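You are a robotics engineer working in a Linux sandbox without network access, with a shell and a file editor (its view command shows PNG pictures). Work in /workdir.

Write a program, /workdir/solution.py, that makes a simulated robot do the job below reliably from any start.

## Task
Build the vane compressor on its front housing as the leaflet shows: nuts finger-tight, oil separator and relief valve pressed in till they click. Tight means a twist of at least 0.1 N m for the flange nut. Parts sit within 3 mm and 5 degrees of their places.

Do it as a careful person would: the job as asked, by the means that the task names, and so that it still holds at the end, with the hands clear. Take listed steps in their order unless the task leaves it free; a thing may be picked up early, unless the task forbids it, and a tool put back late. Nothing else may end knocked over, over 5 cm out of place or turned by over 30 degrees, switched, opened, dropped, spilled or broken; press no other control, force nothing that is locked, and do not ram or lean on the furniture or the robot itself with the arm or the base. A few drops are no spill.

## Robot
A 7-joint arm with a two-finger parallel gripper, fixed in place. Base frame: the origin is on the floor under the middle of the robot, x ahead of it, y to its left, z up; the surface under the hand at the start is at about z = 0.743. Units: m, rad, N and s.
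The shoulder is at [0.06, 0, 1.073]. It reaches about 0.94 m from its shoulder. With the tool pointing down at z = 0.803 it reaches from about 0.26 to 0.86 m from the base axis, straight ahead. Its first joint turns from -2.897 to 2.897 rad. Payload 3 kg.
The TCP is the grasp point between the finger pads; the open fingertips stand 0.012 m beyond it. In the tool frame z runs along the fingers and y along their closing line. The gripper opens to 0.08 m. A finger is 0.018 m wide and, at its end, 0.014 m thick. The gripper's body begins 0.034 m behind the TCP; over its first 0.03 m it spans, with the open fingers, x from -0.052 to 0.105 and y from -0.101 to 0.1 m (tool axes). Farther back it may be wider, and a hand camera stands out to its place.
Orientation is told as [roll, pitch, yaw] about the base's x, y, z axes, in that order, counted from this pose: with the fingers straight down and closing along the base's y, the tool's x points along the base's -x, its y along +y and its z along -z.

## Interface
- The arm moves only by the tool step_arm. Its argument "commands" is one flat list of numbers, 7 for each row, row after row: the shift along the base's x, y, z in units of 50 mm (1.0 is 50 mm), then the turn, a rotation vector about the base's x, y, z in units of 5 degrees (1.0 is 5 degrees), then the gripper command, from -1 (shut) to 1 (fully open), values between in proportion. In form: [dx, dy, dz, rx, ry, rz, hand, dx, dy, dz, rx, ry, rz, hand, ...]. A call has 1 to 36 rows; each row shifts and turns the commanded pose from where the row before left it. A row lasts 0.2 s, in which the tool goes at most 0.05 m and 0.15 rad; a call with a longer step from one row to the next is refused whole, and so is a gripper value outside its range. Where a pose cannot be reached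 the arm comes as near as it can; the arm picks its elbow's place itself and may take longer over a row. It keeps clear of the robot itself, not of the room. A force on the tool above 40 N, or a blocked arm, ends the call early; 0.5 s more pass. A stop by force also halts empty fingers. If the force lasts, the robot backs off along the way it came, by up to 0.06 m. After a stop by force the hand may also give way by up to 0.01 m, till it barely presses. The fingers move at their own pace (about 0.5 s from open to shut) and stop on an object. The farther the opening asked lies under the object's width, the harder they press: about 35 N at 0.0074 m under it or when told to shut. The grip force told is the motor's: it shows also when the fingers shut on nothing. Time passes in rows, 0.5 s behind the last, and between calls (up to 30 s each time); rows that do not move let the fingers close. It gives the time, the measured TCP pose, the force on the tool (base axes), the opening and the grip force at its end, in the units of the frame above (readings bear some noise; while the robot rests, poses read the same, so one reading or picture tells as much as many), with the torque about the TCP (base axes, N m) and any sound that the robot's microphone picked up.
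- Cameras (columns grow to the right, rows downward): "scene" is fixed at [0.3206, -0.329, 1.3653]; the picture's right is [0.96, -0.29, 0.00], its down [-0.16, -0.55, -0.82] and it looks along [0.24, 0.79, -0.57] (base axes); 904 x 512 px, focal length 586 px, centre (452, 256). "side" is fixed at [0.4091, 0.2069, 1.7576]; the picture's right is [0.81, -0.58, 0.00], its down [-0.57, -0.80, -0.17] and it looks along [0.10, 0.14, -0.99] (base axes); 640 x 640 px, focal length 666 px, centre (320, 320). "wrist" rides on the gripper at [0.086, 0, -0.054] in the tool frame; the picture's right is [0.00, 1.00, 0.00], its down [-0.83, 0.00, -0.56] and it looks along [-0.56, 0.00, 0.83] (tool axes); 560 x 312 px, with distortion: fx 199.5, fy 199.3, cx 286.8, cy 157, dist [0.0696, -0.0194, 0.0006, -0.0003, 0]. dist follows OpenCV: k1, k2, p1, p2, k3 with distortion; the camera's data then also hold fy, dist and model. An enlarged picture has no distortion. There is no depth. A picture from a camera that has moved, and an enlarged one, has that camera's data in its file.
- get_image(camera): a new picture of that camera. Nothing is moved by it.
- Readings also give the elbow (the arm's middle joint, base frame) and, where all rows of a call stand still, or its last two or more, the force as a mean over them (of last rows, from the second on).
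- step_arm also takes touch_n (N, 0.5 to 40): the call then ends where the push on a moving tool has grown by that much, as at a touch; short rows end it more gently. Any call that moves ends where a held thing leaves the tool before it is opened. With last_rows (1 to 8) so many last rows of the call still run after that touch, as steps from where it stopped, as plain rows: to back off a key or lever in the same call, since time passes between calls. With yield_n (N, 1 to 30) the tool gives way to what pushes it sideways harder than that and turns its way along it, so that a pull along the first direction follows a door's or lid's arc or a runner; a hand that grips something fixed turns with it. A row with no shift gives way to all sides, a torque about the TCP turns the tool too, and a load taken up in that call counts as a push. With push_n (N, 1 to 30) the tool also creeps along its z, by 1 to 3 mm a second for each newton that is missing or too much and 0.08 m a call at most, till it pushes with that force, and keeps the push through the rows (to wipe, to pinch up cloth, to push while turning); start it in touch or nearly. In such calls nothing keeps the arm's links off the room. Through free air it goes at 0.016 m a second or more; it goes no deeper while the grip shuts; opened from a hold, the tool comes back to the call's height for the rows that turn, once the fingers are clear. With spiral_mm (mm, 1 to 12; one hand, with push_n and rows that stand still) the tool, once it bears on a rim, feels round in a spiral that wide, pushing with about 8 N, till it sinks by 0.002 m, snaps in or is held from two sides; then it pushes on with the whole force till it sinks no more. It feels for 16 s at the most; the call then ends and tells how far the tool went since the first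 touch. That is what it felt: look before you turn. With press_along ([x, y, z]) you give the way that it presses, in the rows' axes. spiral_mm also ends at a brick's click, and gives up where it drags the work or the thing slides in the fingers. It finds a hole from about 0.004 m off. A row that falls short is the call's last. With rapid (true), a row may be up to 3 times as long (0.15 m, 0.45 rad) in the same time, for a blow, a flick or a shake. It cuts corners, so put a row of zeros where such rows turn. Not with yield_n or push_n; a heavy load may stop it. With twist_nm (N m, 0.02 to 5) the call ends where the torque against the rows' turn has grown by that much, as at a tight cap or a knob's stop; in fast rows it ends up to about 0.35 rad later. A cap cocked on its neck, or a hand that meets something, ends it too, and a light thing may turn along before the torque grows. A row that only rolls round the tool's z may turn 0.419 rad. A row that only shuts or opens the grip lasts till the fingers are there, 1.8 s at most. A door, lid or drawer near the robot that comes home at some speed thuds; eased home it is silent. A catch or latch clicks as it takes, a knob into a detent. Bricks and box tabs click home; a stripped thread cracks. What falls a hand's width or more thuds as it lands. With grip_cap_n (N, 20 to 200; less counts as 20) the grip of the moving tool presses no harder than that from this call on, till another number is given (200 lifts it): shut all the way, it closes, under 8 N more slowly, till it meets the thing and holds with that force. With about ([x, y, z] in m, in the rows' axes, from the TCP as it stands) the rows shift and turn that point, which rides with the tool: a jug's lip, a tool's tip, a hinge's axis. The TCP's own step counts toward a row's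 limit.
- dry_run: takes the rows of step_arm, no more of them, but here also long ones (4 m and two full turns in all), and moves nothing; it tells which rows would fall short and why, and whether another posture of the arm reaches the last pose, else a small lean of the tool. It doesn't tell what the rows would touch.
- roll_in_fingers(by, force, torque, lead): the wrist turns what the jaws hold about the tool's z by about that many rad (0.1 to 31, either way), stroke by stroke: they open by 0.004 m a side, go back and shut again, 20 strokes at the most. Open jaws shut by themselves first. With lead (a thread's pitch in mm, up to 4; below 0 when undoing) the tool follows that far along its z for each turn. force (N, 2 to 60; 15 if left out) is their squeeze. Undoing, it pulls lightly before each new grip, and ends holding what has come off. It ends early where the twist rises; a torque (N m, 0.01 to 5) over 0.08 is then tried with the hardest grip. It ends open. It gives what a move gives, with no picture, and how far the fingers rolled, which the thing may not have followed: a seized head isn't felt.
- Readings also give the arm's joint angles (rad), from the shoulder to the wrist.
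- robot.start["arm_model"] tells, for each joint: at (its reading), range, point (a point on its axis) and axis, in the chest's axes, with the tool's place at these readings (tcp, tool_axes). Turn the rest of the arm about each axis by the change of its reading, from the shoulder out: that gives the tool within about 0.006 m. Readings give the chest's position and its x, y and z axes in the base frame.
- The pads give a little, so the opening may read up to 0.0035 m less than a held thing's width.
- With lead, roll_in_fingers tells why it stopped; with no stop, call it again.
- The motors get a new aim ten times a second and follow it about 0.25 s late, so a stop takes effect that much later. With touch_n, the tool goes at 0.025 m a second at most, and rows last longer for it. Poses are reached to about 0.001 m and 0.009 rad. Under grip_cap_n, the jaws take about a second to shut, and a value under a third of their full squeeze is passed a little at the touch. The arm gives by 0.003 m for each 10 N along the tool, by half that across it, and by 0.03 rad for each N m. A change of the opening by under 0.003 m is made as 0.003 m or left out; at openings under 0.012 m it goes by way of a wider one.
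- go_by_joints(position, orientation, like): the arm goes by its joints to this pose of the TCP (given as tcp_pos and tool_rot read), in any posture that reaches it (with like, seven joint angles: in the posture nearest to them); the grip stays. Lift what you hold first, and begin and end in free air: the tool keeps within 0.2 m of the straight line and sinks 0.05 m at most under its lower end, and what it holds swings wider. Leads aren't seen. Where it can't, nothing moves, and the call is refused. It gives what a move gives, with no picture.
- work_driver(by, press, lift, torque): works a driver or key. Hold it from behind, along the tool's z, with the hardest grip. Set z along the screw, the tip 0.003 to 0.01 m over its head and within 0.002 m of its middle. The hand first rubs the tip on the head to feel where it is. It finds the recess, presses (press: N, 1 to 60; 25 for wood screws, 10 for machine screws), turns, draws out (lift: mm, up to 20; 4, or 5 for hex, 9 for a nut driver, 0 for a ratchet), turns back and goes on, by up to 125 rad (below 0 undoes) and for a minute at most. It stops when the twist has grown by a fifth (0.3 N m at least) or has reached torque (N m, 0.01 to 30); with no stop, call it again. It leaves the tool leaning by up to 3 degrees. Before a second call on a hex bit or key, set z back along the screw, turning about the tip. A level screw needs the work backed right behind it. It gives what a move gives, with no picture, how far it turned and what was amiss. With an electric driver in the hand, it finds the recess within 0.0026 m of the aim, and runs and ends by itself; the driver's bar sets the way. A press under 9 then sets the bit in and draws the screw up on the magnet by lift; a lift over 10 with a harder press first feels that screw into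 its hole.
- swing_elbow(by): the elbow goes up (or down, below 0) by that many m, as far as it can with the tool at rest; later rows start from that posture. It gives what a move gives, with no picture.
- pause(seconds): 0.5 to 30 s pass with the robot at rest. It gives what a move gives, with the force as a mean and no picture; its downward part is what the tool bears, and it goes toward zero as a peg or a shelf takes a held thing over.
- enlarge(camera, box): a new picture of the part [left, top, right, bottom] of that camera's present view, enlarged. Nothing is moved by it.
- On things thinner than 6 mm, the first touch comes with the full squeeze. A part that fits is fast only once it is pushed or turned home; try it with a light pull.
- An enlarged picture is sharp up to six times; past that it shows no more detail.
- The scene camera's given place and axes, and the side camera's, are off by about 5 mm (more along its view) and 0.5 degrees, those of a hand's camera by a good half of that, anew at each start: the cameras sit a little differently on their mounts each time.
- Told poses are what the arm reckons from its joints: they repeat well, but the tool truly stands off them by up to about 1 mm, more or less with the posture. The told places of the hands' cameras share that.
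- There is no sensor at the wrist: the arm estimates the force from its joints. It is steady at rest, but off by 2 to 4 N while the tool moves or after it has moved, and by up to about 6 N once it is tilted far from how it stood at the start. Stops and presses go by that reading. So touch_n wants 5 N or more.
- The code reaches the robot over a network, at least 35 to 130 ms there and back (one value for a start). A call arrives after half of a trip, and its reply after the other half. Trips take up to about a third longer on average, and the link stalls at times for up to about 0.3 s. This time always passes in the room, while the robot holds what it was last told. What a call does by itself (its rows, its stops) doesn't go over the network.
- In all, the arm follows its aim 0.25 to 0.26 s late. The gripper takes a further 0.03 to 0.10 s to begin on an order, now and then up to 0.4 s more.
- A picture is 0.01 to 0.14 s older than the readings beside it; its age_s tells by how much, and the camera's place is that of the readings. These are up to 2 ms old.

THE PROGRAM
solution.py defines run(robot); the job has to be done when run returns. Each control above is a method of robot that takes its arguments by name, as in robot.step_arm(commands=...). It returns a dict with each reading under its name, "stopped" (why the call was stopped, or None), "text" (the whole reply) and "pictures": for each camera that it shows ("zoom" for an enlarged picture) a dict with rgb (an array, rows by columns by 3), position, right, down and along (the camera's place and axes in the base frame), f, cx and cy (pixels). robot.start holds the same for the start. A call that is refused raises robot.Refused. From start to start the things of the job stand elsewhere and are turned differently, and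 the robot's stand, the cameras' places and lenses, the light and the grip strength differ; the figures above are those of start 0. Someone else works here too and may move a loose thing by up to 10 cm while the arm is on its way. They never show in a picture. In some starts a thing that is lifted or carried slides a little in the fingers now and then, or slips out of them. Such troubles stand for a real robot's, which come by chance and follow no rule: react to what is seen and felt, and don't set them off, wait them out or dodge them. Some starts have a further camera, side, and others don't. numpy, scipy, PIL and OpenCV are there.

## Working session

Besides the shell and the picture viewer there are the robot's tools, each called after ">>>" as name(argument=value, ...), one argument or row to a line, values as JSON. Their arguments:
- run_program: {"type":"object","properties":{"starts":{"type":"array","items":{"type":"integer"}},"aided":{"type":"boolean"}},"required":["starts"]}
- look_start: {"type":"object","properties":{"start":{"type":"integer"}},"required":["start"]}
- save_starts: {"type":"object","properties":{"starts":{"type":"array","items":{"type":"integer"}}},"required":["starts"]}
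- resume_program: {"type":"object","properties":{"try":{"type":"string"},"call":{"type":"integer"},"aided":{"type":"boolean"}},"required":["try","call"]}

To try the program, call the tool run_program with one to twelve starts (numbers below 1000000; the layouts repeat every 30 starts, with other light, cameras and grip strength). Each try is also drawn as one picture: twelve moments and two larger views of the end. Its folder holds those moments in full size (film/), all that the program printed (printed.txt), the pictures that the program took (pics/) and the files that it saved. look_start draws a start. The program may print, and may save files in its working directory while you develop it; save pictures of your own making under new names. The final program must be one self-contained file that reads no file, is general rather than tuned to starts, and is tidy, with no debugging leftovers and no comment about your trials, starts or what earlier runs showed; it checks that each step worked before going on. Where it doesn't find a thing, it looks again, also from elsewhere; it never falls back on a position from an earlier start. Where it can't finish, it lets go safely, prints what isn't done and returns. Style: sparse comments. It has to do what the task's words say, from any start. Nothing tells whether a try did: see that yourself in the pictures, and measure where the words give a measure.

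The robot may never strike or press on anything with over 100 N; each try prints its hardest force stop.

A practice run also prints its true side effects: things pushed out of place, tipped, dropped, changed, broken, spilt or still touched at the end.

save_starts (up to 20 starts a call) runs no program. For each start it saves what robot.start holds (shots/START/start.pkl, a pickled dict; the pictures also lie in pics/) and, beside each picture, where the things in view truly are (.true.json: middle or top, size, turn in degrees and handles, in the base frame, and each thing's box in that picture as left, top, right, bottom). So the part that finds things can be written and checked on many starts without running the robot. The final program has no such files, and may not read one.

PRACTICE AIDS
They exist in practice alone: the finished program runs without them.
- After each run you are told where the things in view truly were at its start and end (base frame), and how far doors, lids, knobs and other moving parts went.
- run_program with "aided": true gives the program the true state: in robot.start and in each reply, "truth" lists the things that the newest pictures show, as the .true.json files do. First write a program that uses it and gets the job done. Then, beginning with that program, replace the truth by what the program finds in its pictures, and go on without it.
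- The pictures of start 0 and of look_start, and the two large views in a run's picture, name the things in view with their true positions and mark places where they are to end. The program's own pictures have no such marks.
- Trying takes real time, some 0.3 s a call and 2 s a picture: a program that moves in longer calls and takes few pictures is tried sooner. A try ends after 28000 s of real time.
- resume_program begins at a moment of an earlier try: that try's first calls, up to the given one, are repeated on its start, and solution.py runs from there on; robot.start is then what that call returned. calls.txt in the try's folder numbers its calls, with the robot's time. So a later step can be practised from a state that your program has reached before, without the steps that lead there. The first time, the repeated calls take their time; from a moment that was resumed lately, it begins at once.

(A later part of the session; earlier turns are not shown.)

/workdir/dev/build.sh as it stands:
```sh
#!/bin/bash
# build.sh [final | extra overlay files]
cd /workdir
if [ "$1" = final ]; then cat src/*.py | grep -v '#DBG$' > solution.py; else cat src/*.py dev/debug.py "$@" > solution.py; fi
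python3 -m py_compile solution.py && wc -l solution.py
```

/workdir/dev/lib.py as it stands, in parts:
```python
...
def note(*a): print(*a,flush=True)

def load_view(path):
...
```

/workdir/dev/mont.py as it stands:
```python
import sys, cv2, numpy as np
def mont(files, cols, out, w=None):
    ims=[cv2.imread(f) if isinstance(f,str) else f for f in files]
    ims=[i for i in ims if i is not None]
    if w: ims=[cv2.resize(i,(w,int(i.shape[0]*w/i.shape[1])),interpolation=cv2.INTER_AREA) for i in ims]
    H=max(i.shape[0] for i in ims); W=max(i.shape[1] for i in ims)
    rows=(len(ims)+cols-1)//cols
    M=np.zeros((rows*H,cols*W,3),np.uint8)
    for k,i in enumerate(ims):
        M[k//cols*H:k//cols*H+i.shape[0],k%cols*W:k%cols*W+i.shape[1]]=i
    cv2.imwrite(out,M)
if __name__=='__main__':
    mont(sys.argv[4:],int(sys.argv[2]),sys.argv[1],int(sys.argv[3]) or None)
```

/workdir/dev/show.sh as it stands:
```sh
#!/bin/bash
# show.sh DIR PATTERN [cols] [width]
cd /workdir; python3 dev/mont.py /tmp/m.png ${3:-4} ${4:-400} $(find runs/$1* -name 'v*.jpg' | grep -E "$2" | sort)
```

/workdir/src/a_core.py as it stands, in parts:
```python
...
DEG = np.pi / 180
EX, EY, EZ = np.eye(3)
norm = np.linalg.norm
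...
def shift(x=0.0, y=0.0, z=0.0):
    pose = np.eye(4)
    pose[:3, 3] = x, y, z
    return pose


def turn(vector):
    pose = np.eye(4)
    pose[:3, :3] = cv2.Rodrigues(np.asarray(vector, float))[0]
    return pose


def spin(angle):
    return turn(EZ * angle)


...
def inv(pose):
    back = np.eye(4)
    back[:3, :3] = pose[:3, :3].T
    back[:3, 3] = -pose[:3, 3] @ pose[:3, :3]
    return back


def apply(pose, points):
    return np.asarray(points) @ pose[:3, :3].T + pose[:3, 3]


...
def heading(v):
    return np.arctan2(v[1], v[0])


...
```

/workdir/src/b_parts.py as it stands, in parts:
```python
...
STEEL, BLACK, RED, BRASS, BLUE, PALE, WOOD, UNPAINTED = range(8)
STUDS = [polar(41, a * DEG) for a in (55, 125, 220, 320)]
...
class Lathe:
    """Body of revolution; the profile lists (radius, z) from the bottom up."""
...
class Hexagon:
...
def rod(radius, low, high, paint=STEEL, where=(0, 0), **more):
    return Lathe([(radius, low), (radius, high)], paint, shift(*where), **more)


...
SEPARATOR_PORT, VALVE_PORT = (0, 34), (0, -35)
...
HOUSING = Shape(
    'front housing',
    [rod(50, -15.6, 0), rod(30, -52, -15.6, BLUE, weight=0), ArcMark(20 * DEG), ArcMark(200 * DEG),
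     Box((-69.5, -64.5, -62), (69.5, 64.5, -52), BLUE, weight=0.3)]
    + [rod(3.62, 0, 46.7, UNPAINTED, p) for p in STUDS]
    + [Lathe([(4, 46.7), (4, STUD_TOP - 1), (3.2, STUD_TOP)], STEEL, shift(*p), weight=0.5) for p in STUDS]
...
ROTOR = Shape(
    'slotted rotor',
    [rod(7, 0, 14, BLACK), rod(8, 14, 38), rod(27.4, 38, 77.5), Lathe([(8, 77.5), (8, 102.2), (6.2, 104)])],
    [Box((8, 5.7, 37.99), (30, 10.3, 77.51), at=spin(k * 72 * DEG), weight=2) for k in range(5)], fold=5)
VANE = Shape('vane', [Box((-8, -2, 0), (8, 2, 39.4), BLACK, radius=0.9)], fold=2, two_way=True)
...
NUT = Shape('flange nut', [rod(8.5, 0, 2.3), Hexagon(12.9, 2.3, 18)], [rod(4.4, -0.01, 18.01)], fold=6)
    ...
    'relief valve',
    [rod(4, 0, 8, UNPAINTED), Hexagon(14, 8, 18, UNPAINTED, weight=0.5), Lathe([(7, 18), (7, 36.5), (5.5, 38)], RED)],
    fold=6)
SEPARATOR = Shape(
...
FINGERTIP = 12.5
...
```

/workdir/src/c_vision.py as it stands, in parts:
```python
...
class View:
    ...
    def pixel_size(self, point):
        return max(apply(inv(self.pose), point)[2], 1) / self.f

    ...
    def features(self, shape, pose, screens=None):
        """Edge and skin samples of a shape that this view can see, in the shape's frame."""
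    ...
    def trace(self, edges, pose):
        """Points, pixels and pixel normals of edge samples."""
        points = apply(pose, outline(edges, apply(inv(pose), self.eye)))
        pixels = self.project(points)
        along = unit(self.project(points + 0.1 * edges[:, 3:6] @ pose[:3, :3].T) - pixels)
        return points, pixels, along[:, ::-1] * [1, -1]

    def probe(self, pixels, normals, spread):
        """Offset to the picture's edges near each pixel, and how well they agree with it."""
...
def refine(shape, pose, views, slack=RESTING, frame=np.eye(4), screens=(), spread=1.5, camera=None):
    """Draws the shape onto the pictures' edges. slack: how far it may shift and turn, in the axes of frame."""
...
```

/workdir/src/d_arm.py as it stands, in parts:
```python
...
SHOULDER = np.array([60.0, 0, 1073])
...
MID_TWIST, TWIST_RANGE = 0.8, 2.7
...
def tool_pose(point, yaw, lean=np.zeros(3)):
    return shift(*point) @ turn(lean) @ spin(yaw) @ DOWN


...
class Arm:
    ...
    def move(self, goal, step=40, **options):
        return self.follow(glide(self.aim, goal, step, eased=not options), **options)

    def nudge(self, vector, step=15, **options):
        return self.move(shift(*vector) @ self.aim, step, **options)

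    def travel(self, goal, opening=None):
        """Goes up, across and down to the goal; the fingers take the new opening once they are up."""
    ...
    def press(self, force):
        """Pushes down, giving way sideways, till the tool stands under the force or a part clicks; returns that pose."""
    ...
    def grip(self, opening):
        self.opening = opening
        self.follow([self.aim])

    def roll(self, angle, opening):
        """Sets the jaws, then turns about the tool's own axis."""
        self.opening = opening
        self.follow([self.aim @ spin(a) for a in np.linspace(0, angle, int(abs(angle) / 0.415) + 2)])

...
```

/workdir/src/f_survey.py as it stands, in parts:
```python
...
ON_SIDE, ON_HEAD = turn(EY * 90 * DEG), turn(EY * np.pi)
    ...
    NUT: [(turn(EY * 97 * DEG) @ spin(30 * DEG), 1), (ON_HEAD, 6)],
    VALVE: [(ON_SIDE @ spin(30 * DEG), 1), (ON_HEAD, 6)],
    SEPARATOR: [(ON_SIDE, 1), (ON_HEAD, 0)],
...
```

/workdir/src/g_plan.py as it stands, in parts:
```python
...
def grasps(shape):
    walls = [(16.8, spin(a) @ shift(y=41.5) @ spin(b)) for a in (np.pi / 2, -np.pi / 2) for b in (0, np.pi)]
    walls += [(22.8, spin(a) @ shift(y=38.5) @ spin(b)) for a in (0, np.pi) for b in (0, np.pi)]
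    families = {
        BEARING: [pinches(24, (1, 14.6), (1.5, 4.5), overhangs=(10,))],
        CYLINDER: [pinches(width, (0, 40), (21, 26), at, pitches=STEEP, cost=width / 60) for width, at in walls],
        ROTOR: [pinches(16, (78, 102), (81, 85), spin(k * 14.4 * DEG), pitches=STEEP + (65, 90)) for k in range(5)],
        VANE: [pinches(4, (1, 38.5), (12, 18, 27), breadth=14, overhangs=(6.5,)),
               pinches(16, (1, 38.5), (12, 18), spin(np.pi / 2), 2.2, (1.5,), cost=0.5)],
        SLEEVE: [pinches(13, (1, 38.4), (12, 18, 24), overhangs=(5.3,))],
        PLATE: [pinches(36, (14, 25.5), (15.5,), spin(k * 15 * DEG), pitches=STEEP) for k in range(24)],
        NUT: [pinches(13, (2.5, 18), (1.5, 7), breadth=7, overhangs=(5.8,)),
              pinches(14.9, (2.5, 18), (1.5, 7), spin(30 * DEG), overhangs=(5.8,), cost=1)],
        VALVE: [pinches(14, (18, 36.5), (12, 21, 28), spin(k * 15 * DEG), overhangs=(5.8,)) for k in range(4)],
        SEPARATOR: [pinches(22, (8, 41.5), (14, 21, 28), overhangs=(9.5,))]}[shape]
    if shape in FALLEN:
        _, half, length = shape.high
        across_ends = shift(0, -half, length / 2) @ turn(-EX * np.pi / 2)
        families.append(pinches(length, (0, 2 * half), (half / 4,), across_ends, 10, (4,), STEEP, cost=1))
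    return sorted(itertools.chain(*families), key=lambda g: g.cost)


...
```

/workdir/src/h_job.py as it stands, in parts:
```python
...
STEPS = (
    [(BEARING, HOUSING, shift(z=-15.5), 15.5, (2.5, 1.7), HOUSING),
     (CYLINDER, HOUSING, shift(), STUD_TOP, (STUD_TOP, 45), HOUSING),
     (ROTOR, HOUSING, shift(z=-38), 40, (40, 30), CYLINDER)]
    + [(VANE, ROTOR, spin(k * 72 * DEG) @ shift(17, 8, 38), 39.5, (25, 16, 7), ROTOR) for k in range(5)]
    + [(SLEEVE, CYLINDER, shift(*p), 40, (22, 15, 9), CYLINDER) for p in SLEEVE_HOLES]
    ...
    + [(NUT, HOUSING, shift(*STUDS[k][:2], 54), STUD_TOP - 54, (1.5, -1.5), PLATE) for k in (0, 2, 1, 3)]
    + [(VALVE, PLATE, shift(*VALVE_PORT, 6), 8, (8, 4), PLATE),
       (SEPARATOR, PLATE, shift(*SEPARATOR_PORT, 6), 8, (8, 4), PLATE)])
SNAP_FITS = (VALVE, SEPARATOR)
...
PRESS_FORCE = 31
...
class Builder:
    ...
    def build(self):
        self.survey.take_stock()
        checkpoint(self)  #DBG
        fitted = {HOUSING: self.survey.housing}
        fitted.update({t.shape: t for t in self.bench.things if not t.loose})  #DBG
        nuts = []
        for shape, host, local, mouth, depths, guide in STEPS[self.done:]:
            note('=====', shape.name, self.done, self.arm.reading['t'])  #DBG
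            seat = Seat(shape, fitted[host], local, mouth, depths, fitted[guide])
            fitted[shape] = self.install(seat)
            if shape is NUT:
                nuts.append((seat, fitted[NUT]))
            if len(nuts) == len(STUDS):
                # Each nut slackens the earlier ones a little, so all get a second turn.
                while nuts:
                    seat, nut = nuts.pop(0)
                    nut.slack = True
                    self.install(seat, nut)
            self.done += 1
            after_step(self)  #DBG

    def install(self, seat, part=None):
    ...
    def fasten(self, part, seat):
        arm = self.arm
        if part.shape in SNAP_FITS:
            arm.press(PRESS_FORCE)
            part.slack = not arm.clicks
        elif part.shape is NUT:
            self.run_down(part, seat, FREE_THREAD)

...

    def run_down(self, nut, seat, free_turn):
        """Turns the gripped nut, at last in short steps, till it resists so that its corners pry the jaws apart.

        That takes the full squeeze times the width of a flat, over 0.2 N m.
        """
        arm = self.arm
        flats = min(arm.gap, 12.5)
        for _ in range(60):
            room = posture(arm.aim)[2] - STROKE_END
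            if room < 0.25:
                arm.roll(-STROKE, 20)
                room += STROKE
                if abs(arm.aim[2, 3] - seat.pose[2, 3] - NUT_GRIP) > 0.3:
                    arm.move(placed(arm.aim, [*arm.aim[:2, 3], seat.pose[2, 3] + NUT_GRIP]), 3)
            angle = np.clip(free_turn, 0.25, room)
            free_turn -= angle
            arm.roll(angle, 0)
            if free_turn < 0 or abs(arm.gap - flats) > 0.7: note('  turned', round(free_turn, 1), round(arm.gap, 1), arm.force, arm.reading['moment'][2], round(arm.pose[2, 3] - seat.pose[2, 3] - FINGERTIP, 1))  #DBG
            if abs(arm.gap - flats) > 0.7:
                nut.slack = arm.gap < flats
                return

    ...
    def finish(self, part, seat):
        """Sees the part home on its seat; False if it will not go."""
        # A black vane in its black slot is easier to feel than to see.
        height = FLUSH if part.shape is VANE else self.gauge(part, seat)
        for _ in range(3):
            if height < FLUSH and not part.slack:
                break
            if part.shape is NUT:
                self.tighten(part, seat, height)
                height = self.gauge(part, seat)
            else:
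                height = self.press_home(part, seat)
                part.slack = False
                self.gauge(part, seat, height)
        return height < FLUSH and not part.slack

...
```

View /tmp/m.png

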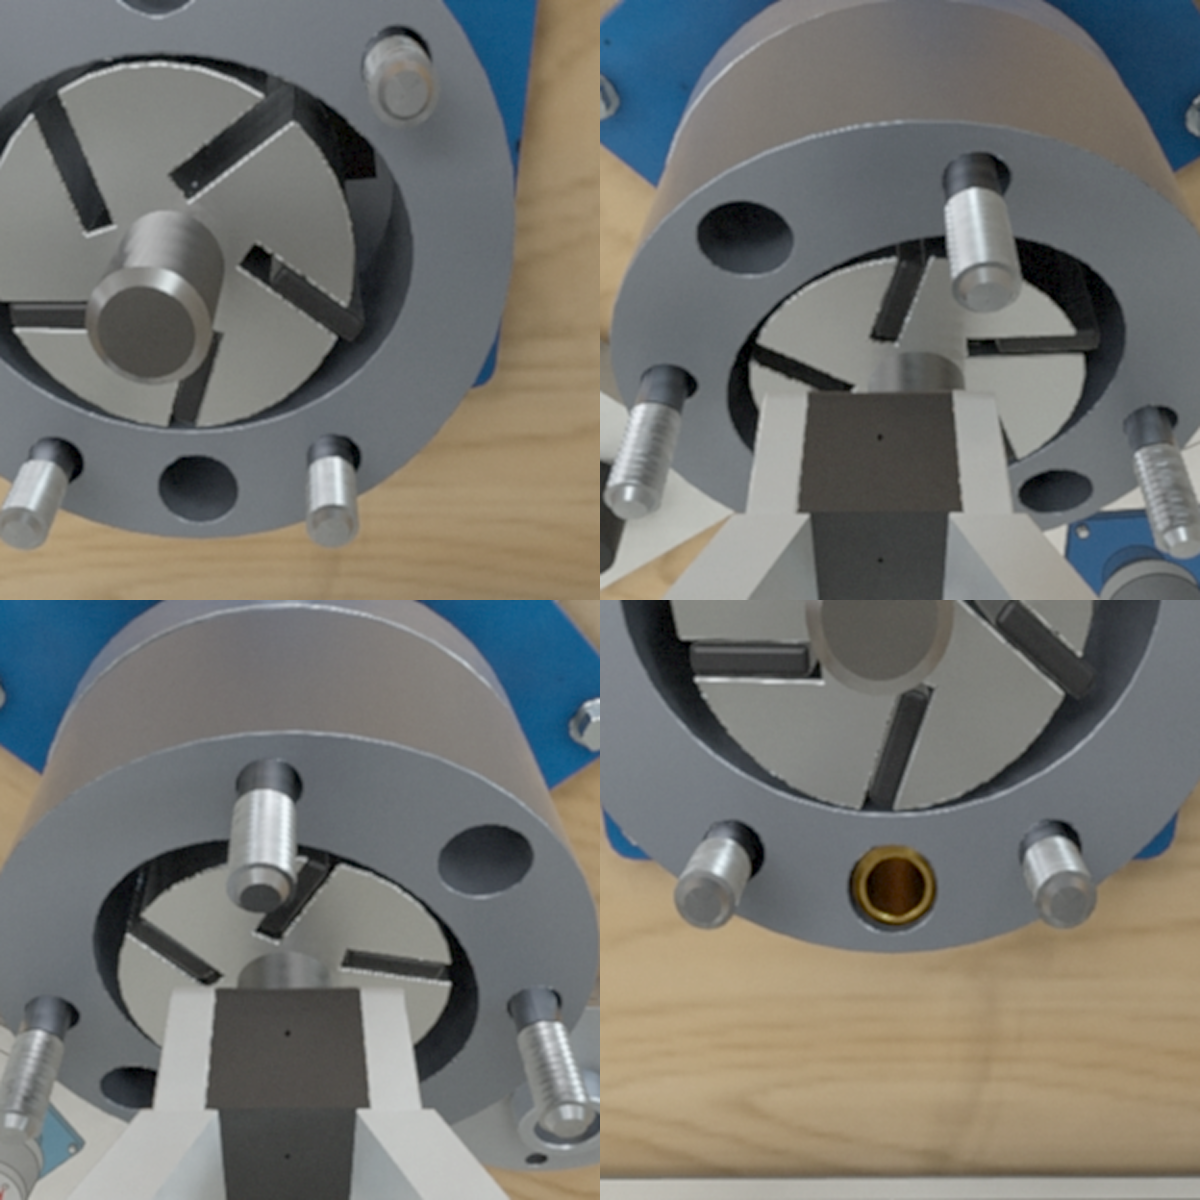

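View /workdir/start0/pics/000_side.png

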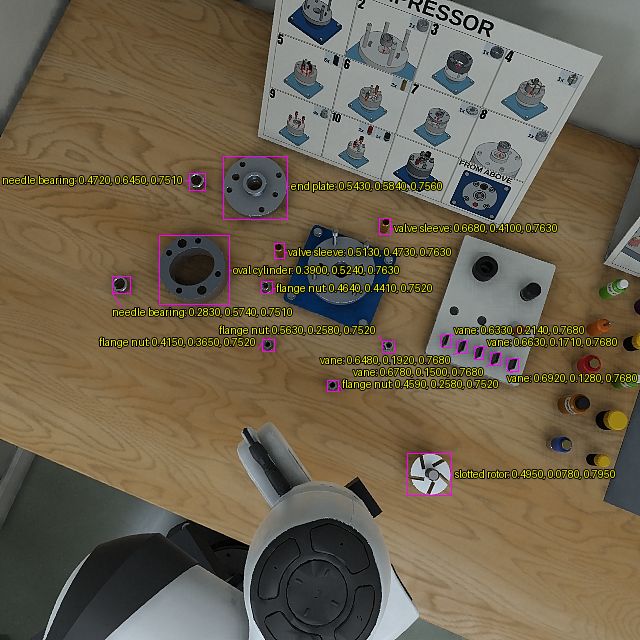

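```bash
cd /workdir && cat > dev/t15.py <<'E'
from lib import *
for run,ns in (('021_start2',(13,16,19,22,25,27,28,30,31)),):
  for n in ns:
    v,items,screens=load_view(glob.glob(f'/workdir/runs/{run}/v{n:03d}*.pkl')[0])
    allb=screens+items
    rot=[p for s,p in allb if s is ROTOR][0]
    others=[(s,p) for s,p in allb if s not in (ROTOR,VANE)]
    rot=refine(ROTOR,rot,[v],screens=others,spread=1)
    H=[p for s,p in allb if s is HOUSING][0]
    print(n)
    for k in range(5):
        seat=rot@spin(k*72*DEG)@shift(0,8,38)
        if not any(s is VANE and norm((p-seat@shift(17))[:3,3])<6 for s,p in allb): continue
        sc=others+[(ROTOR,rot)]
        r=[]
        for x in np.arange(15.5,24.1,.5):
            p=seat@shift(x)
            e,_=v.features(VANE,p,sc)
            e=e[(abs(e[:,3])<.5)&(e[:,2]>37)] 
            if len(e)==0: r.append(-1); continue
            _,px,nr=v.trace(e,p)
            r.append(v.probe(px,nr,max(.8,.22/v.pixel_size(p[:3,3])))[1].mean())
        print('  ',k,apply(inv(H),apply(seat,[17,0,0]))[:2].round(0),len(e),(np.array(r)*10).round().astype(int))
E
cd dev && python3 t15.py
```

```text
13
   0 [18.  8.] 2 [6 9 6 4 6 7 5 5 5 5 5 5 4 3 2 3 3 5]
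16
   0 [17.  8.] 5 [0 0 0 0 2 6 1 0 0 2 0 0 1 0 1 2 0 0]
   1 [-2. 19.] 4 [2 2 3 8 6 4 7 9 7 6 1 0 0 1 1 0 1 2]
19
   0 [17.  8.] 4 [0 0 0 0 4 2 0 0 1 1 0 3 0 5 2 0 0 0]
   1 [-2. 19.] 3 [4 3 4 6 5 5 5 7 4 6 7 3 2 1 1 1 2 2]
   2 [-18.   4.] 5 [0 3 4 0 0 0 0 0 1 4 1 3 8 2 1 3 2 0]
22
   0 [18.  8.] 0 [-10 -10 -10 -10 -10 -10 -10 -10 -10 -10 -10 -10 -10 -10 -10 -10 -10 -10]
   1 [-2. 20.] 1 [  8   7   6   7   6   7   7   6 -10 -10 -10 -10 -10 -10 -10   0   0   0]
   2 [-18.   5.] 4 [2 2 6 0 0 1 0 0 0 0 0 4 5 0 0 0 0 0]
   3 [ -9. -15.] 2 [5 4 5 6 3 3 5 6 1 0 2 2 3 3 3 4 4 5]
25
   0 [18.  8.] 1 [1 1 2 1 3 3 6 3 3 1 0 0 1 1 1 0 5 0]
   1 [-2. 19.] 1 [-10 -10 -10 -10 -10 -10 -10 -10 -10 -10 -10 -10   0   0   0   0   0   0]
   2 [-18.   5.] 0 [-10 -10 -10 -10 -10 -10 -10 -10 -10 -10 -10 -10 -10 -10 -10 -10 -10 -10]
   3 [ -9. -16.] 3 [0 0 6 3 2 6 1 0 1 2 1 3 3 0 0 0 0 0]
   4 [ 13. -13.] 1 [4 6 3 8 7 2 0 0 0 0 1 0 0 2 6 0 0 0]
27
   0 [18.  8.] 3 [5 5 5 6 7 8 7 7 6 7 6 3 3 4 3 5 4 4]
   1 [-1. 19.] 4 [0 0 5 2 3 4 3 4 1 2 0 0 0 0 0 1 3 0]
   2 [-18.   5.] 2 [4 3 0 0 0 1 0 1 0 0 0 4 9 2 0 0 0 0]
   3 [ -9. -16.] 1 [5 3 5 6 7 1 4 0 1 1 2 0 3 0 0 0 0 0]
   4 [ 13. -13.] 2 [0 0 1 8 6 0 0 0 1 0 0 2 5 3 0 4 0 0]
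28
   0 [17.  8.] 4 [0 3 0 1 4 4 2 0 0 1 0 0 2 2 2 1 0 0]
   1 [-2. 19.] 4 [2 3 5 1 4 4 6 3 5 1 3 1 2 3 2 2 2 3]
   2 [-18.   5.] 6 [3 3 3 3 4 4 4 2 3 2 2 3 5 5 4 2 1 3]
   3 [ -9. -15.] 0 [-10 -10 -10 -10 -10 -10 -10 -10 -10 -10 -10 -10 -10 -10 -10 -10 -10 -10]
   4 [ 13. -13.] 0 [-10 -10 -10 -10 -10 -10 -10 -10 -10 -10 -10 -10 -10 -10 -10 -10 -10 -10]
30
   0 [18.  8.] 1 [3 5 1 3 5 4 5 1 0 0 0 0 2 1 3 0 0 1]
   1 [-1. 19.] 3 [0 0 5 3 0 3 4 1 0 0 0 0 0 0 0 0 0 0]
   2 [-18.   5.] 0 [-10 -10 -10 -10 -10 -10 -10 -10 -10 -10 -10 -10 -10 -10 -10 -10 -10 -10]
   3 [ -9. -16.] 2 [0 0 1 5 4 2 1 1 1 3 3 2 1 2 3 5 1 0]
   4 [ 13. -14.] 1 [5 8 3 9 4 0 0 0 0 0 0 0 0 0 1 0 0 0]
31
   0 [18.  8.] 1 [5 2 0 5 2 7 4 0 1 1 0 0 0 0 1 1 0 0]
   1 [-1. 19.] 3 [0 0 4 4 5 5 2 2 0 0 0 0 0 0 0 0 0 0]
   2 [-18.   5.] 0 [-10 -10 -10 -10 -10 -10 -10 -10 -10 -10 -10 -10 -10 -10 -10 -10 -10 -10]
   3 [ -9. -16.] 2 [1 0 1 5 1 0 3 2 0 0 3 1 1 3 0 1 2 0]
   4 [ 13. -14.] 1 [5 6 5 7 6 2 0 0 1 0 0 0 0 0 0 0 0 0]
```

```bash
cd /workdir && python3 - <<'E'
import re
def sub(f,a,b):
    s=open(f).read(); assert s.count(a)==1,(f,a,s.count(a)); open(f,'w').write(s.replace(a,b))
sub('src/b_parts.py',"""    [rod(4, 0, 8, UNPAINTED), Hexagon(14, 8, 18, UNPAINTED, weight=0.5), Lathe([(7, 18), (7, 36.5), (5.5, 38)], RED)],
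    fold=6)""","""    [rod(4, 0, 8, UNPAINTED), Hexagon(14, 8, 18, UNPAINTED, spin(30 * DEG), weight=0.5),
     Lathe([(7, 18), (7, 36.5), (5.5, 38)], RED)], fold=6)""")
sub('src/f_survey.py',"VALVE: [(ON_SIDE @ spin(30 * DEG), 1)","VALVE: [(ON_SIDE, 1)")
sub('src/g_plan.py',"(12, 21, 28), spin(k","(12, 23, 28), spin(k")
sub('src/g_plan.py',"(14, 21, 28)","(14, 23, 28)")
h='src/h_job.py'
sub(h,"shift(*VALVE_PORT, 6), 8, (8, 4)","shift(*VALVE_PORT, 6), 8, (8, 2.2)")
sub(h,"""        nuts = []
        for shape,""","""        seated = {step[0]: [] for step in STEPS}
        for shape,""")
sub(h,"""            if shape is NUT:
                nuts.append((seat, fitted[NUT]))
            if len(nuts) == len(STUDS):
                # Each nut slackens the earlier ones a little, so all get a second turn.
                while nuts:
                    seat, nut = nuts.pop(0)
                    nut.slack = True
""","""            seated[shape].append((seat, fitted[shape]))
            if shape is VANE and len(seated[VANE]) == ROTOR.fold:
                self.turn_rotor(*seated[ROTOR][0])
            if shape is NUT and len(seated[NUT]) == len(STUDS):
                # Each nut slackens the earlier ones a little, so all get a second turn.
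                for seat, nut in seated[NUT]:
                    nut.slack = True
""")
sub(h,"""            arm.press(PRESS_FORCE)
            part.slack = not arm.clicks
""","""            arm.press(22)
""")
sub(h,"""                part.slack = False
                self.gauge""","""                part.slack = part.shape in SNAP_FITS and not self.arm.clicks and height > 0.7
                self.gauge""")
sub(h,"""    def run_down(self,""","""    def turn_rotor(self, seat, rotor):
        \"\"\"Turns the rotor once round, so that the oval's narrow sides push every vane back into its slot.\"\"\"
        arm = self.arm
        point = apply(rotor.pose, (88 + FINGERTIP) * EZ)
        tool = tool_pose(point, heading(point - SHOULDER) + MID_TWIST + np.pi / 2)
        arm.travel(shift(z=26) @ tool, 26)
        arm.move(tool, 5, touch_n=9)
        for angle, opening in ((np.pi, 0), (-np.pi, 26), (np.pi, 0)):
            arm.roll(angle, opening)
            note('  rotor turned', arm.gap, arm.force, arm.reading['moment'])  #DBG
        arm.grip(26)
        arm.nudge(30 * EZ, 10)
        self.install(seat, rotor)

    def run_down(self,""")
E
cat dev/brief.py; dev/build.sh
```

```text
import sys, glob, re
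for d in sorted(glob.glob(f'/workdir/runs/{sys.argv[1]}*')):
    print('##', d.split('/')[-1]); out = []; cur = []; seen = set()
    for l in open(d + '/printed.txt'):
        l = l.rstrip()
        if not l: continue
        m = re.match(r'\[(\d+)s #(\d+)\] +(.*)', l)
        if not m:
            if l.strip().startswith('< v'):
                if 'recheck' in l or 'search' in l: cur.append(l.split()[1][:4])
            elif not re.match(r'(elbow|joint|chest|stops so|the tool went|finger_gap|grasp_force)', l): cur.append('!' + l.strip()[:110].upper())
            continue
        t, n, s = m.groups(); w = s.split()
        if s.startswith('====='): out.append(' '.join(cur)); cur = [f'{w[-2]} {w[-3]} @{t}s#{n}:']
        elif s.startswith('plan'): cur.append(f'plan{w[1]}' + ('' if w[3] == 'True' else '*' + w[2]) + (f'/lean{w[-3]}' if w[-3] != '0' else ''))
        elif s.startswith('recheck'):
            v = [float(x) for x in re.search(r'\[(.*)\]', s).group(1).split()]; cur.append(f'chk{w[1]}' + (f'/{max(map(abs, v)):.1f}mm' if max(map(abs, v)) > 1 else ''))
        elif s.startswith('led in'): cur.append(f'in{w[2]}/{w[4]}')
        elif s.startswith(('eased', 'felt')): cur.append(w[0] + w[2])
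        elif s.startswith('pressed'): cur.append('pr' + w[2])
        elif s.startswith('gauged'): cur.append(f'g{w[1]}/{w[2]}')
        elif s.startswith('grasp now'): cur.append('hand' + ''.join(w[2:]))
        elif s.startswith('turned'):
            if cur[-1].startswith('turn') and not float(cur[-1].split('/')[1]) > 12.9: cur.pop()
            cur.append(f'turn{w[1]}/{w[2]}')
        elif s.startswith(('heard', 'drag ', 'dragged', 'off course', 'END', 'NUTS', 'ODD', 'stop')): cur.append('{' + re.sub(' +', ' ', s)[:120] + (f' {t}s' if s == 'END' else '') + '}')
        elif s.startswith('dry'): cur.append('dry')
        elif s.startswith('confirm'): cur.append('cf' + str(max(float(x) for x in re.search(r'\[(.*)\]', s).group(1).split())) + re.search(r'\(.*\)', s).group(0) + 't' + w[-1])
    out.append(' '.join(cur)); print('\n'.join(o[:int(sys.argv[2]) if len(sys.argv) > 2 else 700] for o in out))
1915 solution.py
```

>>> run_program(
  starts=[3,4,5],
  aided=true,
)

```text
start 3: the program ran to its end; ended at 415 s after 279 calls; force stops 3, the hardest at 40 N; side effects: none; picture: runs/022_start3/film.png
truly, at the start (base frame, m): needle bearing middle [0.229, 0.768, 0.756], turned -158.0 degrees; needle bearing middle [0.298, 0.801, 0.756], turned -61.0 degrees; oval cylinder middle [0.287, 0.478, 0.768], turned 24.0 degrees; slotted rotor middle [0.591, 0.602, 0.8], turned 34.0 degrees; vane middle [0.548, 0.438, 0.772], turned 49.0 degrees; vane middle [0.568, 0.421, 0.772], turned 49.0 degrees; vane middle [0.588, 0.404, 0.772], turned 49.0 degrees; vane middle [0.607, 0.387, 0.772], turned 49.0 degrees; vane middle [0.627, 0.37, 0.772], turned 49.0 degrees; valve sleeve middle [0.425, 0.412, 0.767], turned 112.0 degrees; valve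 sleeve middle [0.729, 0.377, 0.767], turned -80.0 degrees; end plate middle [0.391, 0.744, 0.761], turned -49.0 degrees; flange nut middle [0.362, 0.653, 0.757], turned -122.0 degrees; flange nut middle [0.356, 0.578, 0.757], turned -36.0 degrees; flange nut middle [0.427, 0.489, 0.757], turned -23.0 degrees; flange nut middle [0.398, 0.546, 0.757], turned 39.0 degrees
truly, at the end (base frame, m): needle bearing middle [0.497, 0.616, 0.802], turned 110.0 degrees; needle bearing middle [0.15, 0.554, 0.756], turned -61.0 degrees; oval cylinder middle [0.496, 0.615, 0.83], turned -40.0 degrees; slotted rotor middle [0.496, 0.616, 0.824], turned 32.0 degrees; vane middle [0.548, 0.438, 0.772], turned 49.0 degrees; vane middle [0.568, 0.421, 0.772], turned 49.0 degrees; vane middle [0.587, 0.404, 0.772], turned 49.0 degrees; vane middle [0.607, 0.387, 0.772], turned 49.0 degrees; vane middle [0.514, 0.612, 0.83], turned 141.0 degrees; valve sleeve middle [0.425, 0.412, 0.767], turned 112.0 degrees; valve sleeve middle [0.729, 0.377, 0.767], turned -80.0 degrees; end plate middle [0.391, 0.744, 0.761], turned -49.0 degrees; flange nut middle [0.362, 0.653, 0.757], turned -122.0 degrees; flange nut middle [0.356, 0.578, 0.757], turned -36.0 degrees; flange nut middle [0.427, 0.489, 0.757], turned -23.0 degrees; flange nut middle [0.398, 0.546, 0.757], turned 39.0 degrees

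start 4: the program ran to its end; ended at 661 s after 398 calls; force stops 0; side effects: none; picture: runs/022_start4/film.png
truly, at the start (base frame, m): needle bearing middle [0.585, 0.5, 0.754], turned -74.0 degrees; needle bearing middle [0.684, 0.277, 0.754], turned -137.0 degrees; oval cylinder middle [0.407, 0.301, 0.766], turned -6.0 degrees; slotted rotor middle [0.374, 0.108, 0.798], turned -117.0 degrees; vane middle [0.58, 0.023, 0.771], turned 13.0 degrees; vane middle [0.585, -0.002, 0.771], turned 13.0 degrees; vane middle [0.591, -0.027, 0.771], turned 13.0 degrees; vane middle [0.597, -0.053, 0.771], turned 13.0 degrees; vane middle [0.603, -0.078, 0.771], turned 13.0 degrees; valve sleeve middle [0.685, -0.109, 0.766], turned 33.0 degrees; valve sleeve middle [0.498, 0.014, 0.766], turned 147.0 degrees; end plate middle [0.656, 0.382, 0.759], turned -84.0 degrees; flange nut middle [0.432, 0.145, 0.755], turned -56.0 degrees; flange nut middle [0.575, 0.301, 0.755], turned -88.0 degrees; flange nut middle [0.473, 0.137, 0.755], turned -78.0 degrees; flange nut middle [0.535, 0.11, 0.755], turned -67.0 degrees
truly, at the end (base frame, m): needle bearing middle [0.585, 0.5, 0.754], turned -74.0 degrees; needle bearing middle [0.616, 0.168, 0.8], turned -142.0 degrees; oval cylinder middle [0.616, 0.168, 0.828], turned -75.0 degrees; slotted rotor middle [0.616, 0.168, 0.822], turned -75.0 degrees; vane middle [0.597, 0.173, 0.828], turned 140.0 degrees; vane middle [0.615, 0.188, 0.828], turned 69.0 degrees; vane middle [0.634, 0.175, 0.828], turned -3.0 degrees; vane middle [0.592, -0.056, 0.778], turned 11.0 degrees; vane middle [0.63, 0.149, 0.828], turned 104.0 degrees; valve sleeve middle [0.685, -0.109, 0.766], turned 33.0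 degrees; valve sleeve middle [0.498, 0.014, 0.766], turned 147.0 degrees; end plate middle [0.656, 0.382, 0.759], turned -84.0 degrees; flange nut middle [0.432, 0.145, 0.755], turned -56.0 degrees; flange nut middle [0.575, 0.301, 0.755], turned -88.0 degrees; flange nut middle [0.473, 0.137, 0.755], turned -78.0 degrees; flange nut middle [0.535, 0.11, 0.755], turned -67.0 degrees

start 5: the program ran to its end; ended at 444 s after 199 calls; force stops 0; side effects: none; picture: runs/022_start5/film.png
truly, at the start (base frame, m): needle bearing middle [0.497, 0.199, 0.742], turned 159.0 degrees; needle bearing middle [0.853, 0.316, 0.742], turned 166.0 degrees; oval cylinder middle [0.752, 0.393, 0.754], turned 15.0 degrees; slotted rotor middle [0.719, 0.098, 0.786], turned -34.0 degrees; vane middle [0.629, 0.044, 0.759], turned 12.0 degrees; vane middle [0.634, 0.019, 0.759], turned 12.0 degrees; vane middle [0.639, -0.007, 0.759], turned 12.0 degrees; vane middle [0.644, -0.032, 0.759], turned 12.0 degrees; vane middle [0.649, -0.058, 0.759], turned 12.0 degrees; valve sleeve middle [0.882, 0.23, 0.754], turned 95.0 degrees; valve sleeve middle [0.883, 0.073, 0.754], turned 72.0 degrees; end plate middle [0.567, 0.562, 0.747], turned 72.0 degrees; flange nut middle [0.605, 0.313, 0.743], turned -126.0 degrees; flange nut middle [0.591, 0.183, 0.743], turned 79.0 degrees; flange nut middle [0.64, 0.225, 0.743], turned -75.0 degrees; flange nut middle [0.615, 0.114, 0.743], turned -83.0 degrees
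truly, at the end (base frame, m): needle bearing middle [0.497, 0.199, 0.742], turned 159.0 degrees; needle bearing middle [0.853, 0.316, 0.742], turned 166.0 degrees; oval cylinder middle [0.752, 0.393, 0.754], turned 15.0 degrees; slotted rotor middle [0.719, 0.098, 0.786], turned -34.0 degrees; vane middle [0.629, 0.044, 0.759], turned 12.0 degrees; vane middle [0.634, 0.019, 0.759], turned 12.0 degrees; vane middle [0.639, -0.007, 0.759], turned 12.0 degrees; vane middle [0.644, -0.032, 0.759], turned 12.0 degrees; vane middle [0.649, -0.058, 0.759], turned 12.0 degrees; valve sleeve middle [0.882, 0.23, 0.754], turned 95.0 degrees; valve sleeve middle [0.883, 0.073, 0.754], turned 72.0 degrees; end plate middle [0.567, 0.562, 0.747], turned 72.0 degrees; flange nut middle [0.605, 0.313, 0.743], turned -126.0 degrees; flange nut middle [0.591, 0.183, 0.743], turned 79.0 degrees; flange nut middle [0.64, 0.225, 0.743], turned -75.0 degrees; flange nut middle [0.615, 0.114, 0.743], turned -83.0 degrees
```

```bash
cd /workdir && python3 dev/brief.py 022 1300
```

```text
## 022_start3

0 bearing @143s#80: plan1.34*Spot/lean20 chk0.77 v001 in-0.1/0.0 v003 cf0.71(-225.1,-269.8,-62.0)t0.0 cf0.7(-225.2,-269.8,-62.0)t0.0 plan2.07 chk0.79 v006 in1.2/2.5 g0.59/14.2 pr0.2 g0.67/0.0
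1 cylinder @250s#144: plan0.45 chk0.82 v010 in62.0/61.4 g0.75/0.0
2 rotor @287s#161: plan0.54/lean10 chk0.7 v013 in39.6/40.0 g0.68/0.0
3 vane @319s#182: plan1.67 chk0.76 v016 in17.1/16.0 !STOPPED IN ROW 1: THE FORCE ON THE TOOL PASSED ITS LIMIT AT 40 N (THE READINGS ARE FROM AFTER THE STOP); THE C plan2.46 chk0.49/2.6mm v018 !THE VANE HAS MOVED plan3.41/lean10 chk0.47/2.7mm v019 !THE GRIP ON THE VANE FAILED plan2.95 chk0.46/3.0mm v020 !THE VANE HAS MOVED plan3.85/lean20 chk0.46 v021 !THE GRIP ON THE VANE FAILED plan3.89/lean20 chk0.49 v022 !THE GRIP ON THE VANE FAILED plan3.47/lean10 chk0.49/2.4mm v023 !THE GRIP ON THE VANE FAILED plan2.91 chk0.44/1.9mm v024 !THE GRIP ON THE VANE FAILED plan2.54 chk0.48/3.4mm v025 !THE GRIP ON THE VANE FAILED plan2.46 chk0.44 v026 !THE GRIP ON THE VANE FAILED plan2.52 chk0.46/4.1mm v027 !STOPPED IN ROW 2: THE FORCE ON THE TOOL PASSED ITS LIMIT AT 40 N (THE READINGS ARE FROM AFTER THE STOP); THE C plan2.44 !STOPPED IN ROW 1: THE FORCE ON THE TOOL PASSED ITS LIMIT AT 40 N (THE READINGS ARE FROM AFTER THE STOP); THE C plan2.44 chk0.44/2.0mm v028 !THE GRIP ON THE VANE FAILED plan2.0 chk0.42/8.7mm v029 !THE VANE HAS MOVED !STOPPED: THE VANE COULD NOT BE FITTED !NOT FITTED: VANE, VANE, VANE, VANE, VANE, VALVE SLEEVE, VALVE SLEEVE, END PLATE, NEEDLE BEARING, FLANGE NUT, F {END 486s}
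## 022_start4
{off course [-2.28 -2.15 -0.52] [-0. 0. 0.]}
0 bearing @124s#75: plan1.26 chk0.81 v001 in1.0/2.5 g0.64/14.4 pr0.1 g0.75/0.0
1 cylinder @173s#102: plan0.45 chk0.83 v005 in61.4/61.4 g0.79/0.0
2 rotor @210s#120: plan0.2 chk0.75 v008 in39.2/40.0 g0.78/0.0
3 vane @240s#139: plan1.64 chk0.78 v011 in16.5/16.0 pr1.2 g0.0/0.0 g0.44/0.0
4 vane @285s#162: plan1.62 chk0.8 v015 !THE VANE SLIPPED OUT OF THE FINGERS v016 v017 cf0.08(162.4,-67.7,-44.0)t0.0 v019 cf0.71(182.9,-72.3,-59.5)t1.2 cf0.81(182.0,-72.3,-59.5)t1.2 plan1.62 chk0.81 v022 in17.0/16.0 pr0.7 g0.44/0.0
5 vane @378s#203: plan1.49 chk0.79 v025 in16.8/16.0 pr0.7 g0.59/0.0
6 vane @424s#226: plan1.27/lean10 chk0.76 v028 in7.6/7.0 pr1.6 g0.46/0.0
7 vane @472s#247: v031 v032 v033 v034 v035 v036 cf0.19(-70.7,10.6,-42.0)t88.1 cf0.16(-70.6,-7.6,-41.6)t84.4 v039 cf0.33(23.7,12.8,40.0)t0.0 cf0.42(26.3,9.2,40.0)t0.0 v042 cf0.09(197.3,-74.1,-42.0)t90.0 v044 v045 v046 v047 v048 cf0.1(437.9,159.8,-62.0)t0.0 v050 cf0.34(560.8,-28.1,-54.0)t90.0 cf0.4(586.6,6.4,-65.2)t87.7 cf0.38(587.2,6.8,-65.2)t87.7 v054 cf0.52(448.2,-117.1,-62.0)t0.0 cf0.38(448.6,-119.6,-62.0)t0.0 cf0.13(449.0,-121.4,-60.0)t90.0 v058 v059 v060 v061 v062 v063 v064 cf0.63(29.0,8.2,48.0)t90.0 cf0.45(28.7,8.2,48.0)t90.0 v067 cf0.14(-19.5,-24.4,48.0)t90.0 v069 v070 v071 v072 v073 v074 cf0.08(371.3,-40.1,-62.0)t0.0 cf0.21(444.1,-63.3,-62.0)t0.0 v077 cf0.01(336.8,-424.3,-54.0)t90.0 cf0.01(308.0,-455.0,-61.6)t3.1 v080 v081 v082 v083 v084 v085 cf0.08(-40.8,66.1,-44.0)t90.0 v087 cf0.11(-2.0,66.5,-44.0)t90.0 v089 v090 v091 v092 v093 cf0.26(178.0,96.8,-54.0)t90.0 v095 cf0.09(467.4,138.9,-62.0)t0.0 v097 v098 cf0.11(439.3,-58.2,-62.0)t0.0 !STOPPED: NO VANE IS IN SIGHT !NOT FITTED: VANE, VALVE SLEEVE, VALVE SLEEVE, END PLATE, NEEDLE BEARING, FLANGE NUT, FLANGE NUT, FLANGE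 NUT, F {END 738s}
## 022_start5

0 bearing @141s#78: !THE FINGERS CANNOT GET AT THE NEEDLE BEARING v001 cf0.77(-38.9,129.7,-62.0)t0.0 cf0.66(-38.9,129.6,-62.0)t0.0 !THE FINGERS CANNOT GET AT THE NEEDLE BEARING v004 cf0.04(-77.3,-26.2,-40.0)t90.0 cf0.78(-39.1,129.2,-62.0)t0.0 cf0.75(-39.2,129.1,-62.0)t0.0 !THE FINGERS CANNOT GET AT THE NEEDLE BEARING v008 cf0.04(-72.3,-23.4,-40.0)t90.0 cf0.77(-39.1,129.2,-62.0)t0.0 cf0.75(-39.2,129.0,-62.0)t0.0 !THE FINGERS CANNOT GET AT THE NEEDLE BEARING v012 cf0.04(-75.0,-30.4,-40.0)t90.0 cf0.78(-38.8,129.2,-62.0)t0.0 {off course [3.58 1.18 0.37] [ 0.01 -0. -0. ]} cf0.57(-38.8,129.1,-62.0)t0.0 !THE FINGERS CANNOT GET AT THE NEEDLE BEARING v016 cf0.7(-39.4,128.9,-62.0)t0.0 cf0.74(-39.2,129.1,-62.0)t0.0 !THE FINGERS CANNOT GET AT THE NEEDLE BEARING v019 cf0.78(-39.1,129.1,-62.0)t0.0 cf0.76(-39.2,129.0,-62.0)t0.0 !THE FINGERS CANNOT GET AT THE NEEDLE BEARING v022 cf0.7(-39.4,128.9,-62.0)t0.0 cf0.75(-39.1,129.1,-62.0)t0.0 !THE FINGERS CANNOT GET AT THE NEEDLE BEARING v025 cf0.77(-39.2,129.0,-62.0)t0.0 cf0.74(-39.3,129.0,-62.0)t0.0 !THE FINGERS CANNOT GET AT THE NEEDLE BEARING v028 cf0.04(-75.3,-24.2,-40.0)t90.0 cf0.77(-39.1,129.0,-62.0)t0.0 cf0.74(-39.3,128.9,-62.0)t0.0 !THE FINGERS CANNOT GET AT THE NEEDLE BEARING v032 cf0.04(-72.4,-23.0,-40.0)t90.0 cf0.78(-39.1,129.1,-62.0)t0.0 
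```

```bash
cd /workdir && f=runs/022_start3/printed.txt; awk '/===== vane/,0' $f | grep -v '^$' | cut -c1-260 | head -24; sed -n 188,200p runs/022_start3/calls.txt | cut -c1-200; dev/show.sh 022_start3 'v01[6-9]' 2 700
```

```text
[319s #182] ===== vane 3 275.0
[321s #184] plan 1.67 Seat True part (258.8,-103.3,-57.0) yaw 89.3 tilt 0.0 grasp (-2.3,0.0,30.5) yaw 0.0 tilt 0.0 12 lean 0 strain 0
[325s #187]   recheck 0.76 [-0.84 -0.01 -0.  ] -0.2
        < v016_recheck
[327s #190]   settled 0 [-0.22  0.51 -0.32] [-0.11 -0.43  0.03]
[329s #191]   gripped 4.0 36.2 [-1.6 -0.7  0.6]
[342s #194]   drift slotted rotor [0.72 0.85 0.57] [-0.12 -0.19  0.  ] -0.0 yaw 140
        < v017_hover
[347s #196]   settled 1 [ 0.06  0.15 -0.18] [ 0.13  0.15 -0.82]
[352s #197]   led in 17.1 of 16.0 False [-1.  -0.2 -0.1] [-0.22  0.33]
stopped in row 1: the force on the tool passed its limit at 40 N (the readings are from after the stop); the commanded pose is now the measured one
[355s #198] plan 2.46 Seat True part (16.2,8.6,22.4) yaw 179.6 tilt 0.1 grasp (-2.3,0.0,30.5) yaw 0.0 tilt 0.0 8.5 lean 0 strain 0
[360s #201]   recheck 0.49 [-2.6   0.63  0.  ] 10.2
        < v018_recheck
the vane has moved
[362s #201] plan 3.41 Seat True part (13.8,7.4,22.4) yaw -170.2 tilt 0.1 grasp (-3.1,0.0,40.8) yaw 0.0 tilt 10.0 8.5 lean 10 strain 0
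[366s #203]   recheck 0.47 [ 2.7  -0.47  0.  ] -3.3
        < v019_recheck
[368s #206]   settled 0 [-0.54 -0.06  0.05] [0.03 0.04 0.09]
[369s #207]   gripped 0.0 28.3 [-0.1  1.   0. ]
the grip on the vane failed
[372s #208] plan 2.95 Seat True part (16.2,8.8,22.4) yaw -173.5 tilt 0.1 grasp (-2.3,0.0,39.5) yaw 0.0 tilt 0.0 8.5 lean 0 strain 0.01
[375s #210]   recheck 0.46 [-2.95  1.33 -0.  ] 0.8
        < v020_recheck
188 284.0 s step_arm
189 285.0 s step_arm
190 286.0 s step_arm
191 287.6 s step_arm
192 293.3 s step_arm
193 293.4 s enlarge
194 295.0 s step_arm
195 296.1 s step_arm
196 299.3 s step_arm
197 300.1 s step_arm
198 302.8 s step_arm
199 303.9 s step_arm
200 304.0 s enlarge
```

View /tmp/m.png

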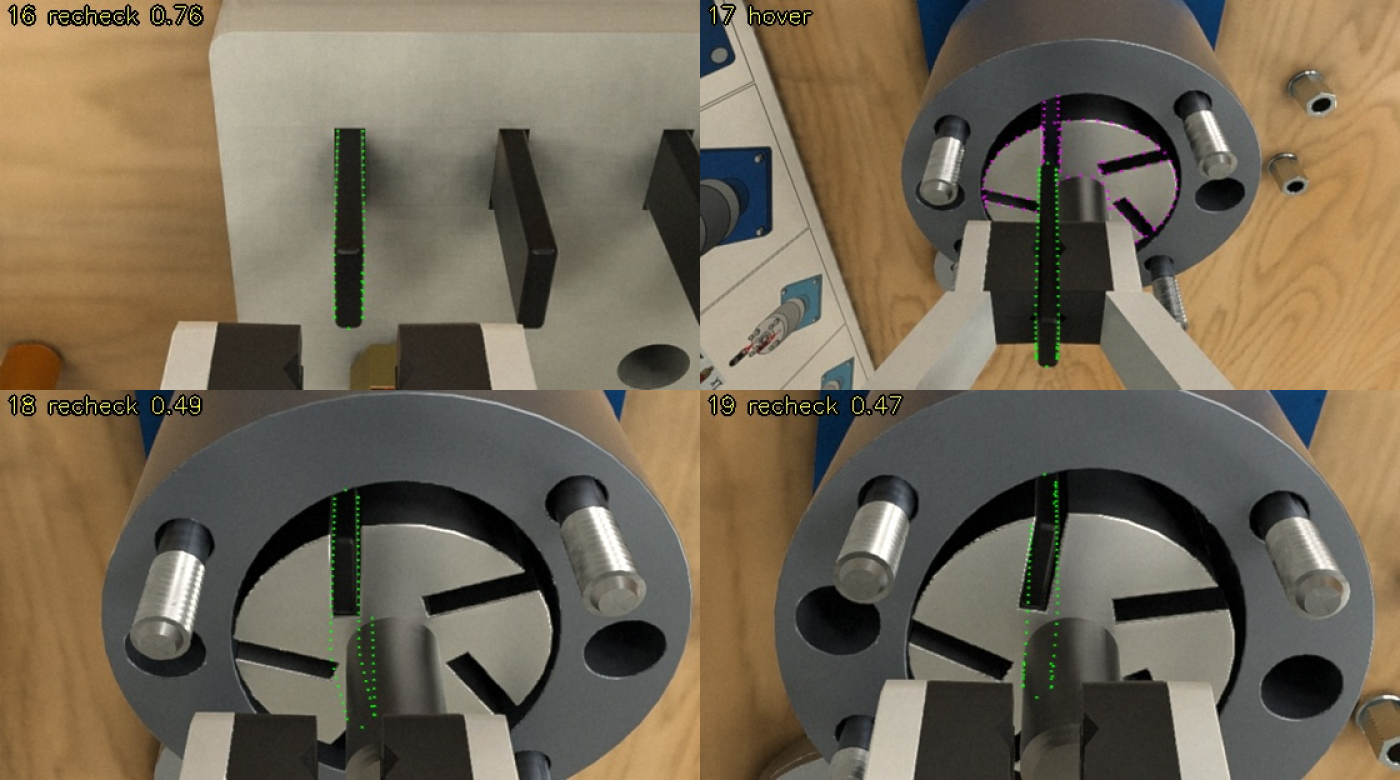

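```bash
cd /workdir && cat dev/t10.py | head -30; cat dev/resume.py
```

```text
from lib import *
SH={s.name:s for s in list(globals().values()) if isinstance(s,Shape)}
class FA:
    aim=tool_pose([400,0,1100],0); held=None
    def fails_at(s,t): return False
    def reaches(s,t): return True
def mk(n):
    th,cl,T=pickle.load(open(f'/tmp/bench{n}.pkl','rb'))
    B=Builder.__new__(Builder); b=B.bench=Bench(); b.table=T; b.clutter=cl
    for nm,p,l in th: b.add(SH[nm],p,l)
    B.arm=FA(); B.survey=Survey(B.arm,b); B.survey.housing=b.things[0]; B.survey.tray=b.things[2]; B.planner=Planner(B.arm,b)
    return B
def pl(B,part,seat):
    t=time.time()
    try: plan=B.choose_plan(seat); part=plan.part
    except Setback: return part,f'{part.shape.name.split()[-1][:3]} FAIL {time.time()-t:.0f}s'
    c,tool,gap=B.planner.release_pose(part,plan.grasp.pose,plan.grasp.width,plan.seat)
    return part,f"{part.shape.name.split()[-1][:3]}{'' if plan.seat is seat else '*'+type(plan.seat).__name__} c{plan.cost:.1f} p{tilt(plan.grasp.pose@DOWN)/DEG:.0f} l{tilt(plan.tool@DOWN)/DEG:.0f}/{tilt(tool@DOWN)/DEG:.0f} d{plan.seat.depth(tool@inv(plan.grasp.pose)):.0f} {time.time()-t:.0f}s"
if __name__=='__main__':
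  for n in map(int,sys.argv[1:]):
    B=mk(n); fitted={HOUSING:B.survey.housing}; out=[]
    for shape,host,local,mouth,depths,guide in STEPS:
        seat=Seat(shape,fitted[host],local,mouth,depths,fitted[guide])
        if not B.bench.loose(shape): continue
        part,o=pl(B,B.bench.loose(shape)[0],seat); out.append(o)
        part.pose=seat.pose; part.loose=False; fitted[shape]=part
    print(n,' | '.join(out),flush=True)
import sys, glob, base64, zlib
run, done = sys.argv[1], int(sys.argv[2]); last = int(sys.argv[3]) if len(sys.argv) > 3 else 99
d = glob.glob(f'/workdir/runs/{run}*')[0]
blob = base64.b64encode(zlib.compress(open(f'{d}/ck{done:02d}.pkl', 'rb').read())).decode()
print([l for l in open(d + '/printed.txt') if l.strip().endswith(f'checkpoint {done}')])
open('/tmp/ov.py', 'w').write(f"""
import base64 as _b64, zlib as _z
_ck = _pickle.loads(_z.decompress(_b64.b64decode('{blob}')))
STEPS = STEPS[:{last}]
_build = Builder.build
def _resume(b):
    shapes = {{s.name: s for s in globals().values() if isinstance(s, Shape)}}
    for n, p, loose, sb in _ck['things']:
        t = Thing(shapes[n], np.array(p), loose); t.setbacks = sb; b.bench.things.append(t)
        if t.shape is HOUSING: b.survey.housing = t
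        if t.shape is TRAY: b.survey.tray = t
    b.bench.table, b.bench.clutter = _ck['table'], np.array(_ck['clutter'], float).reshape(-1, 3)
    c = b.arm.camera = Camera.__new__(Camera); c.mount, c.gain = np.array(_ck['mount']), np.array(_ck['gain'])
    b.arm.aim, b.arm.opening, b.done = np.array(_ck['aim']), _ck['opening'], _ck['done']
    note('resumed', (b.arm.pose - b.arm.aim)[:3, 3])
    b.survey.take_stock = lambda: None
    _build(b)
Builder.build = _resume
""")
```

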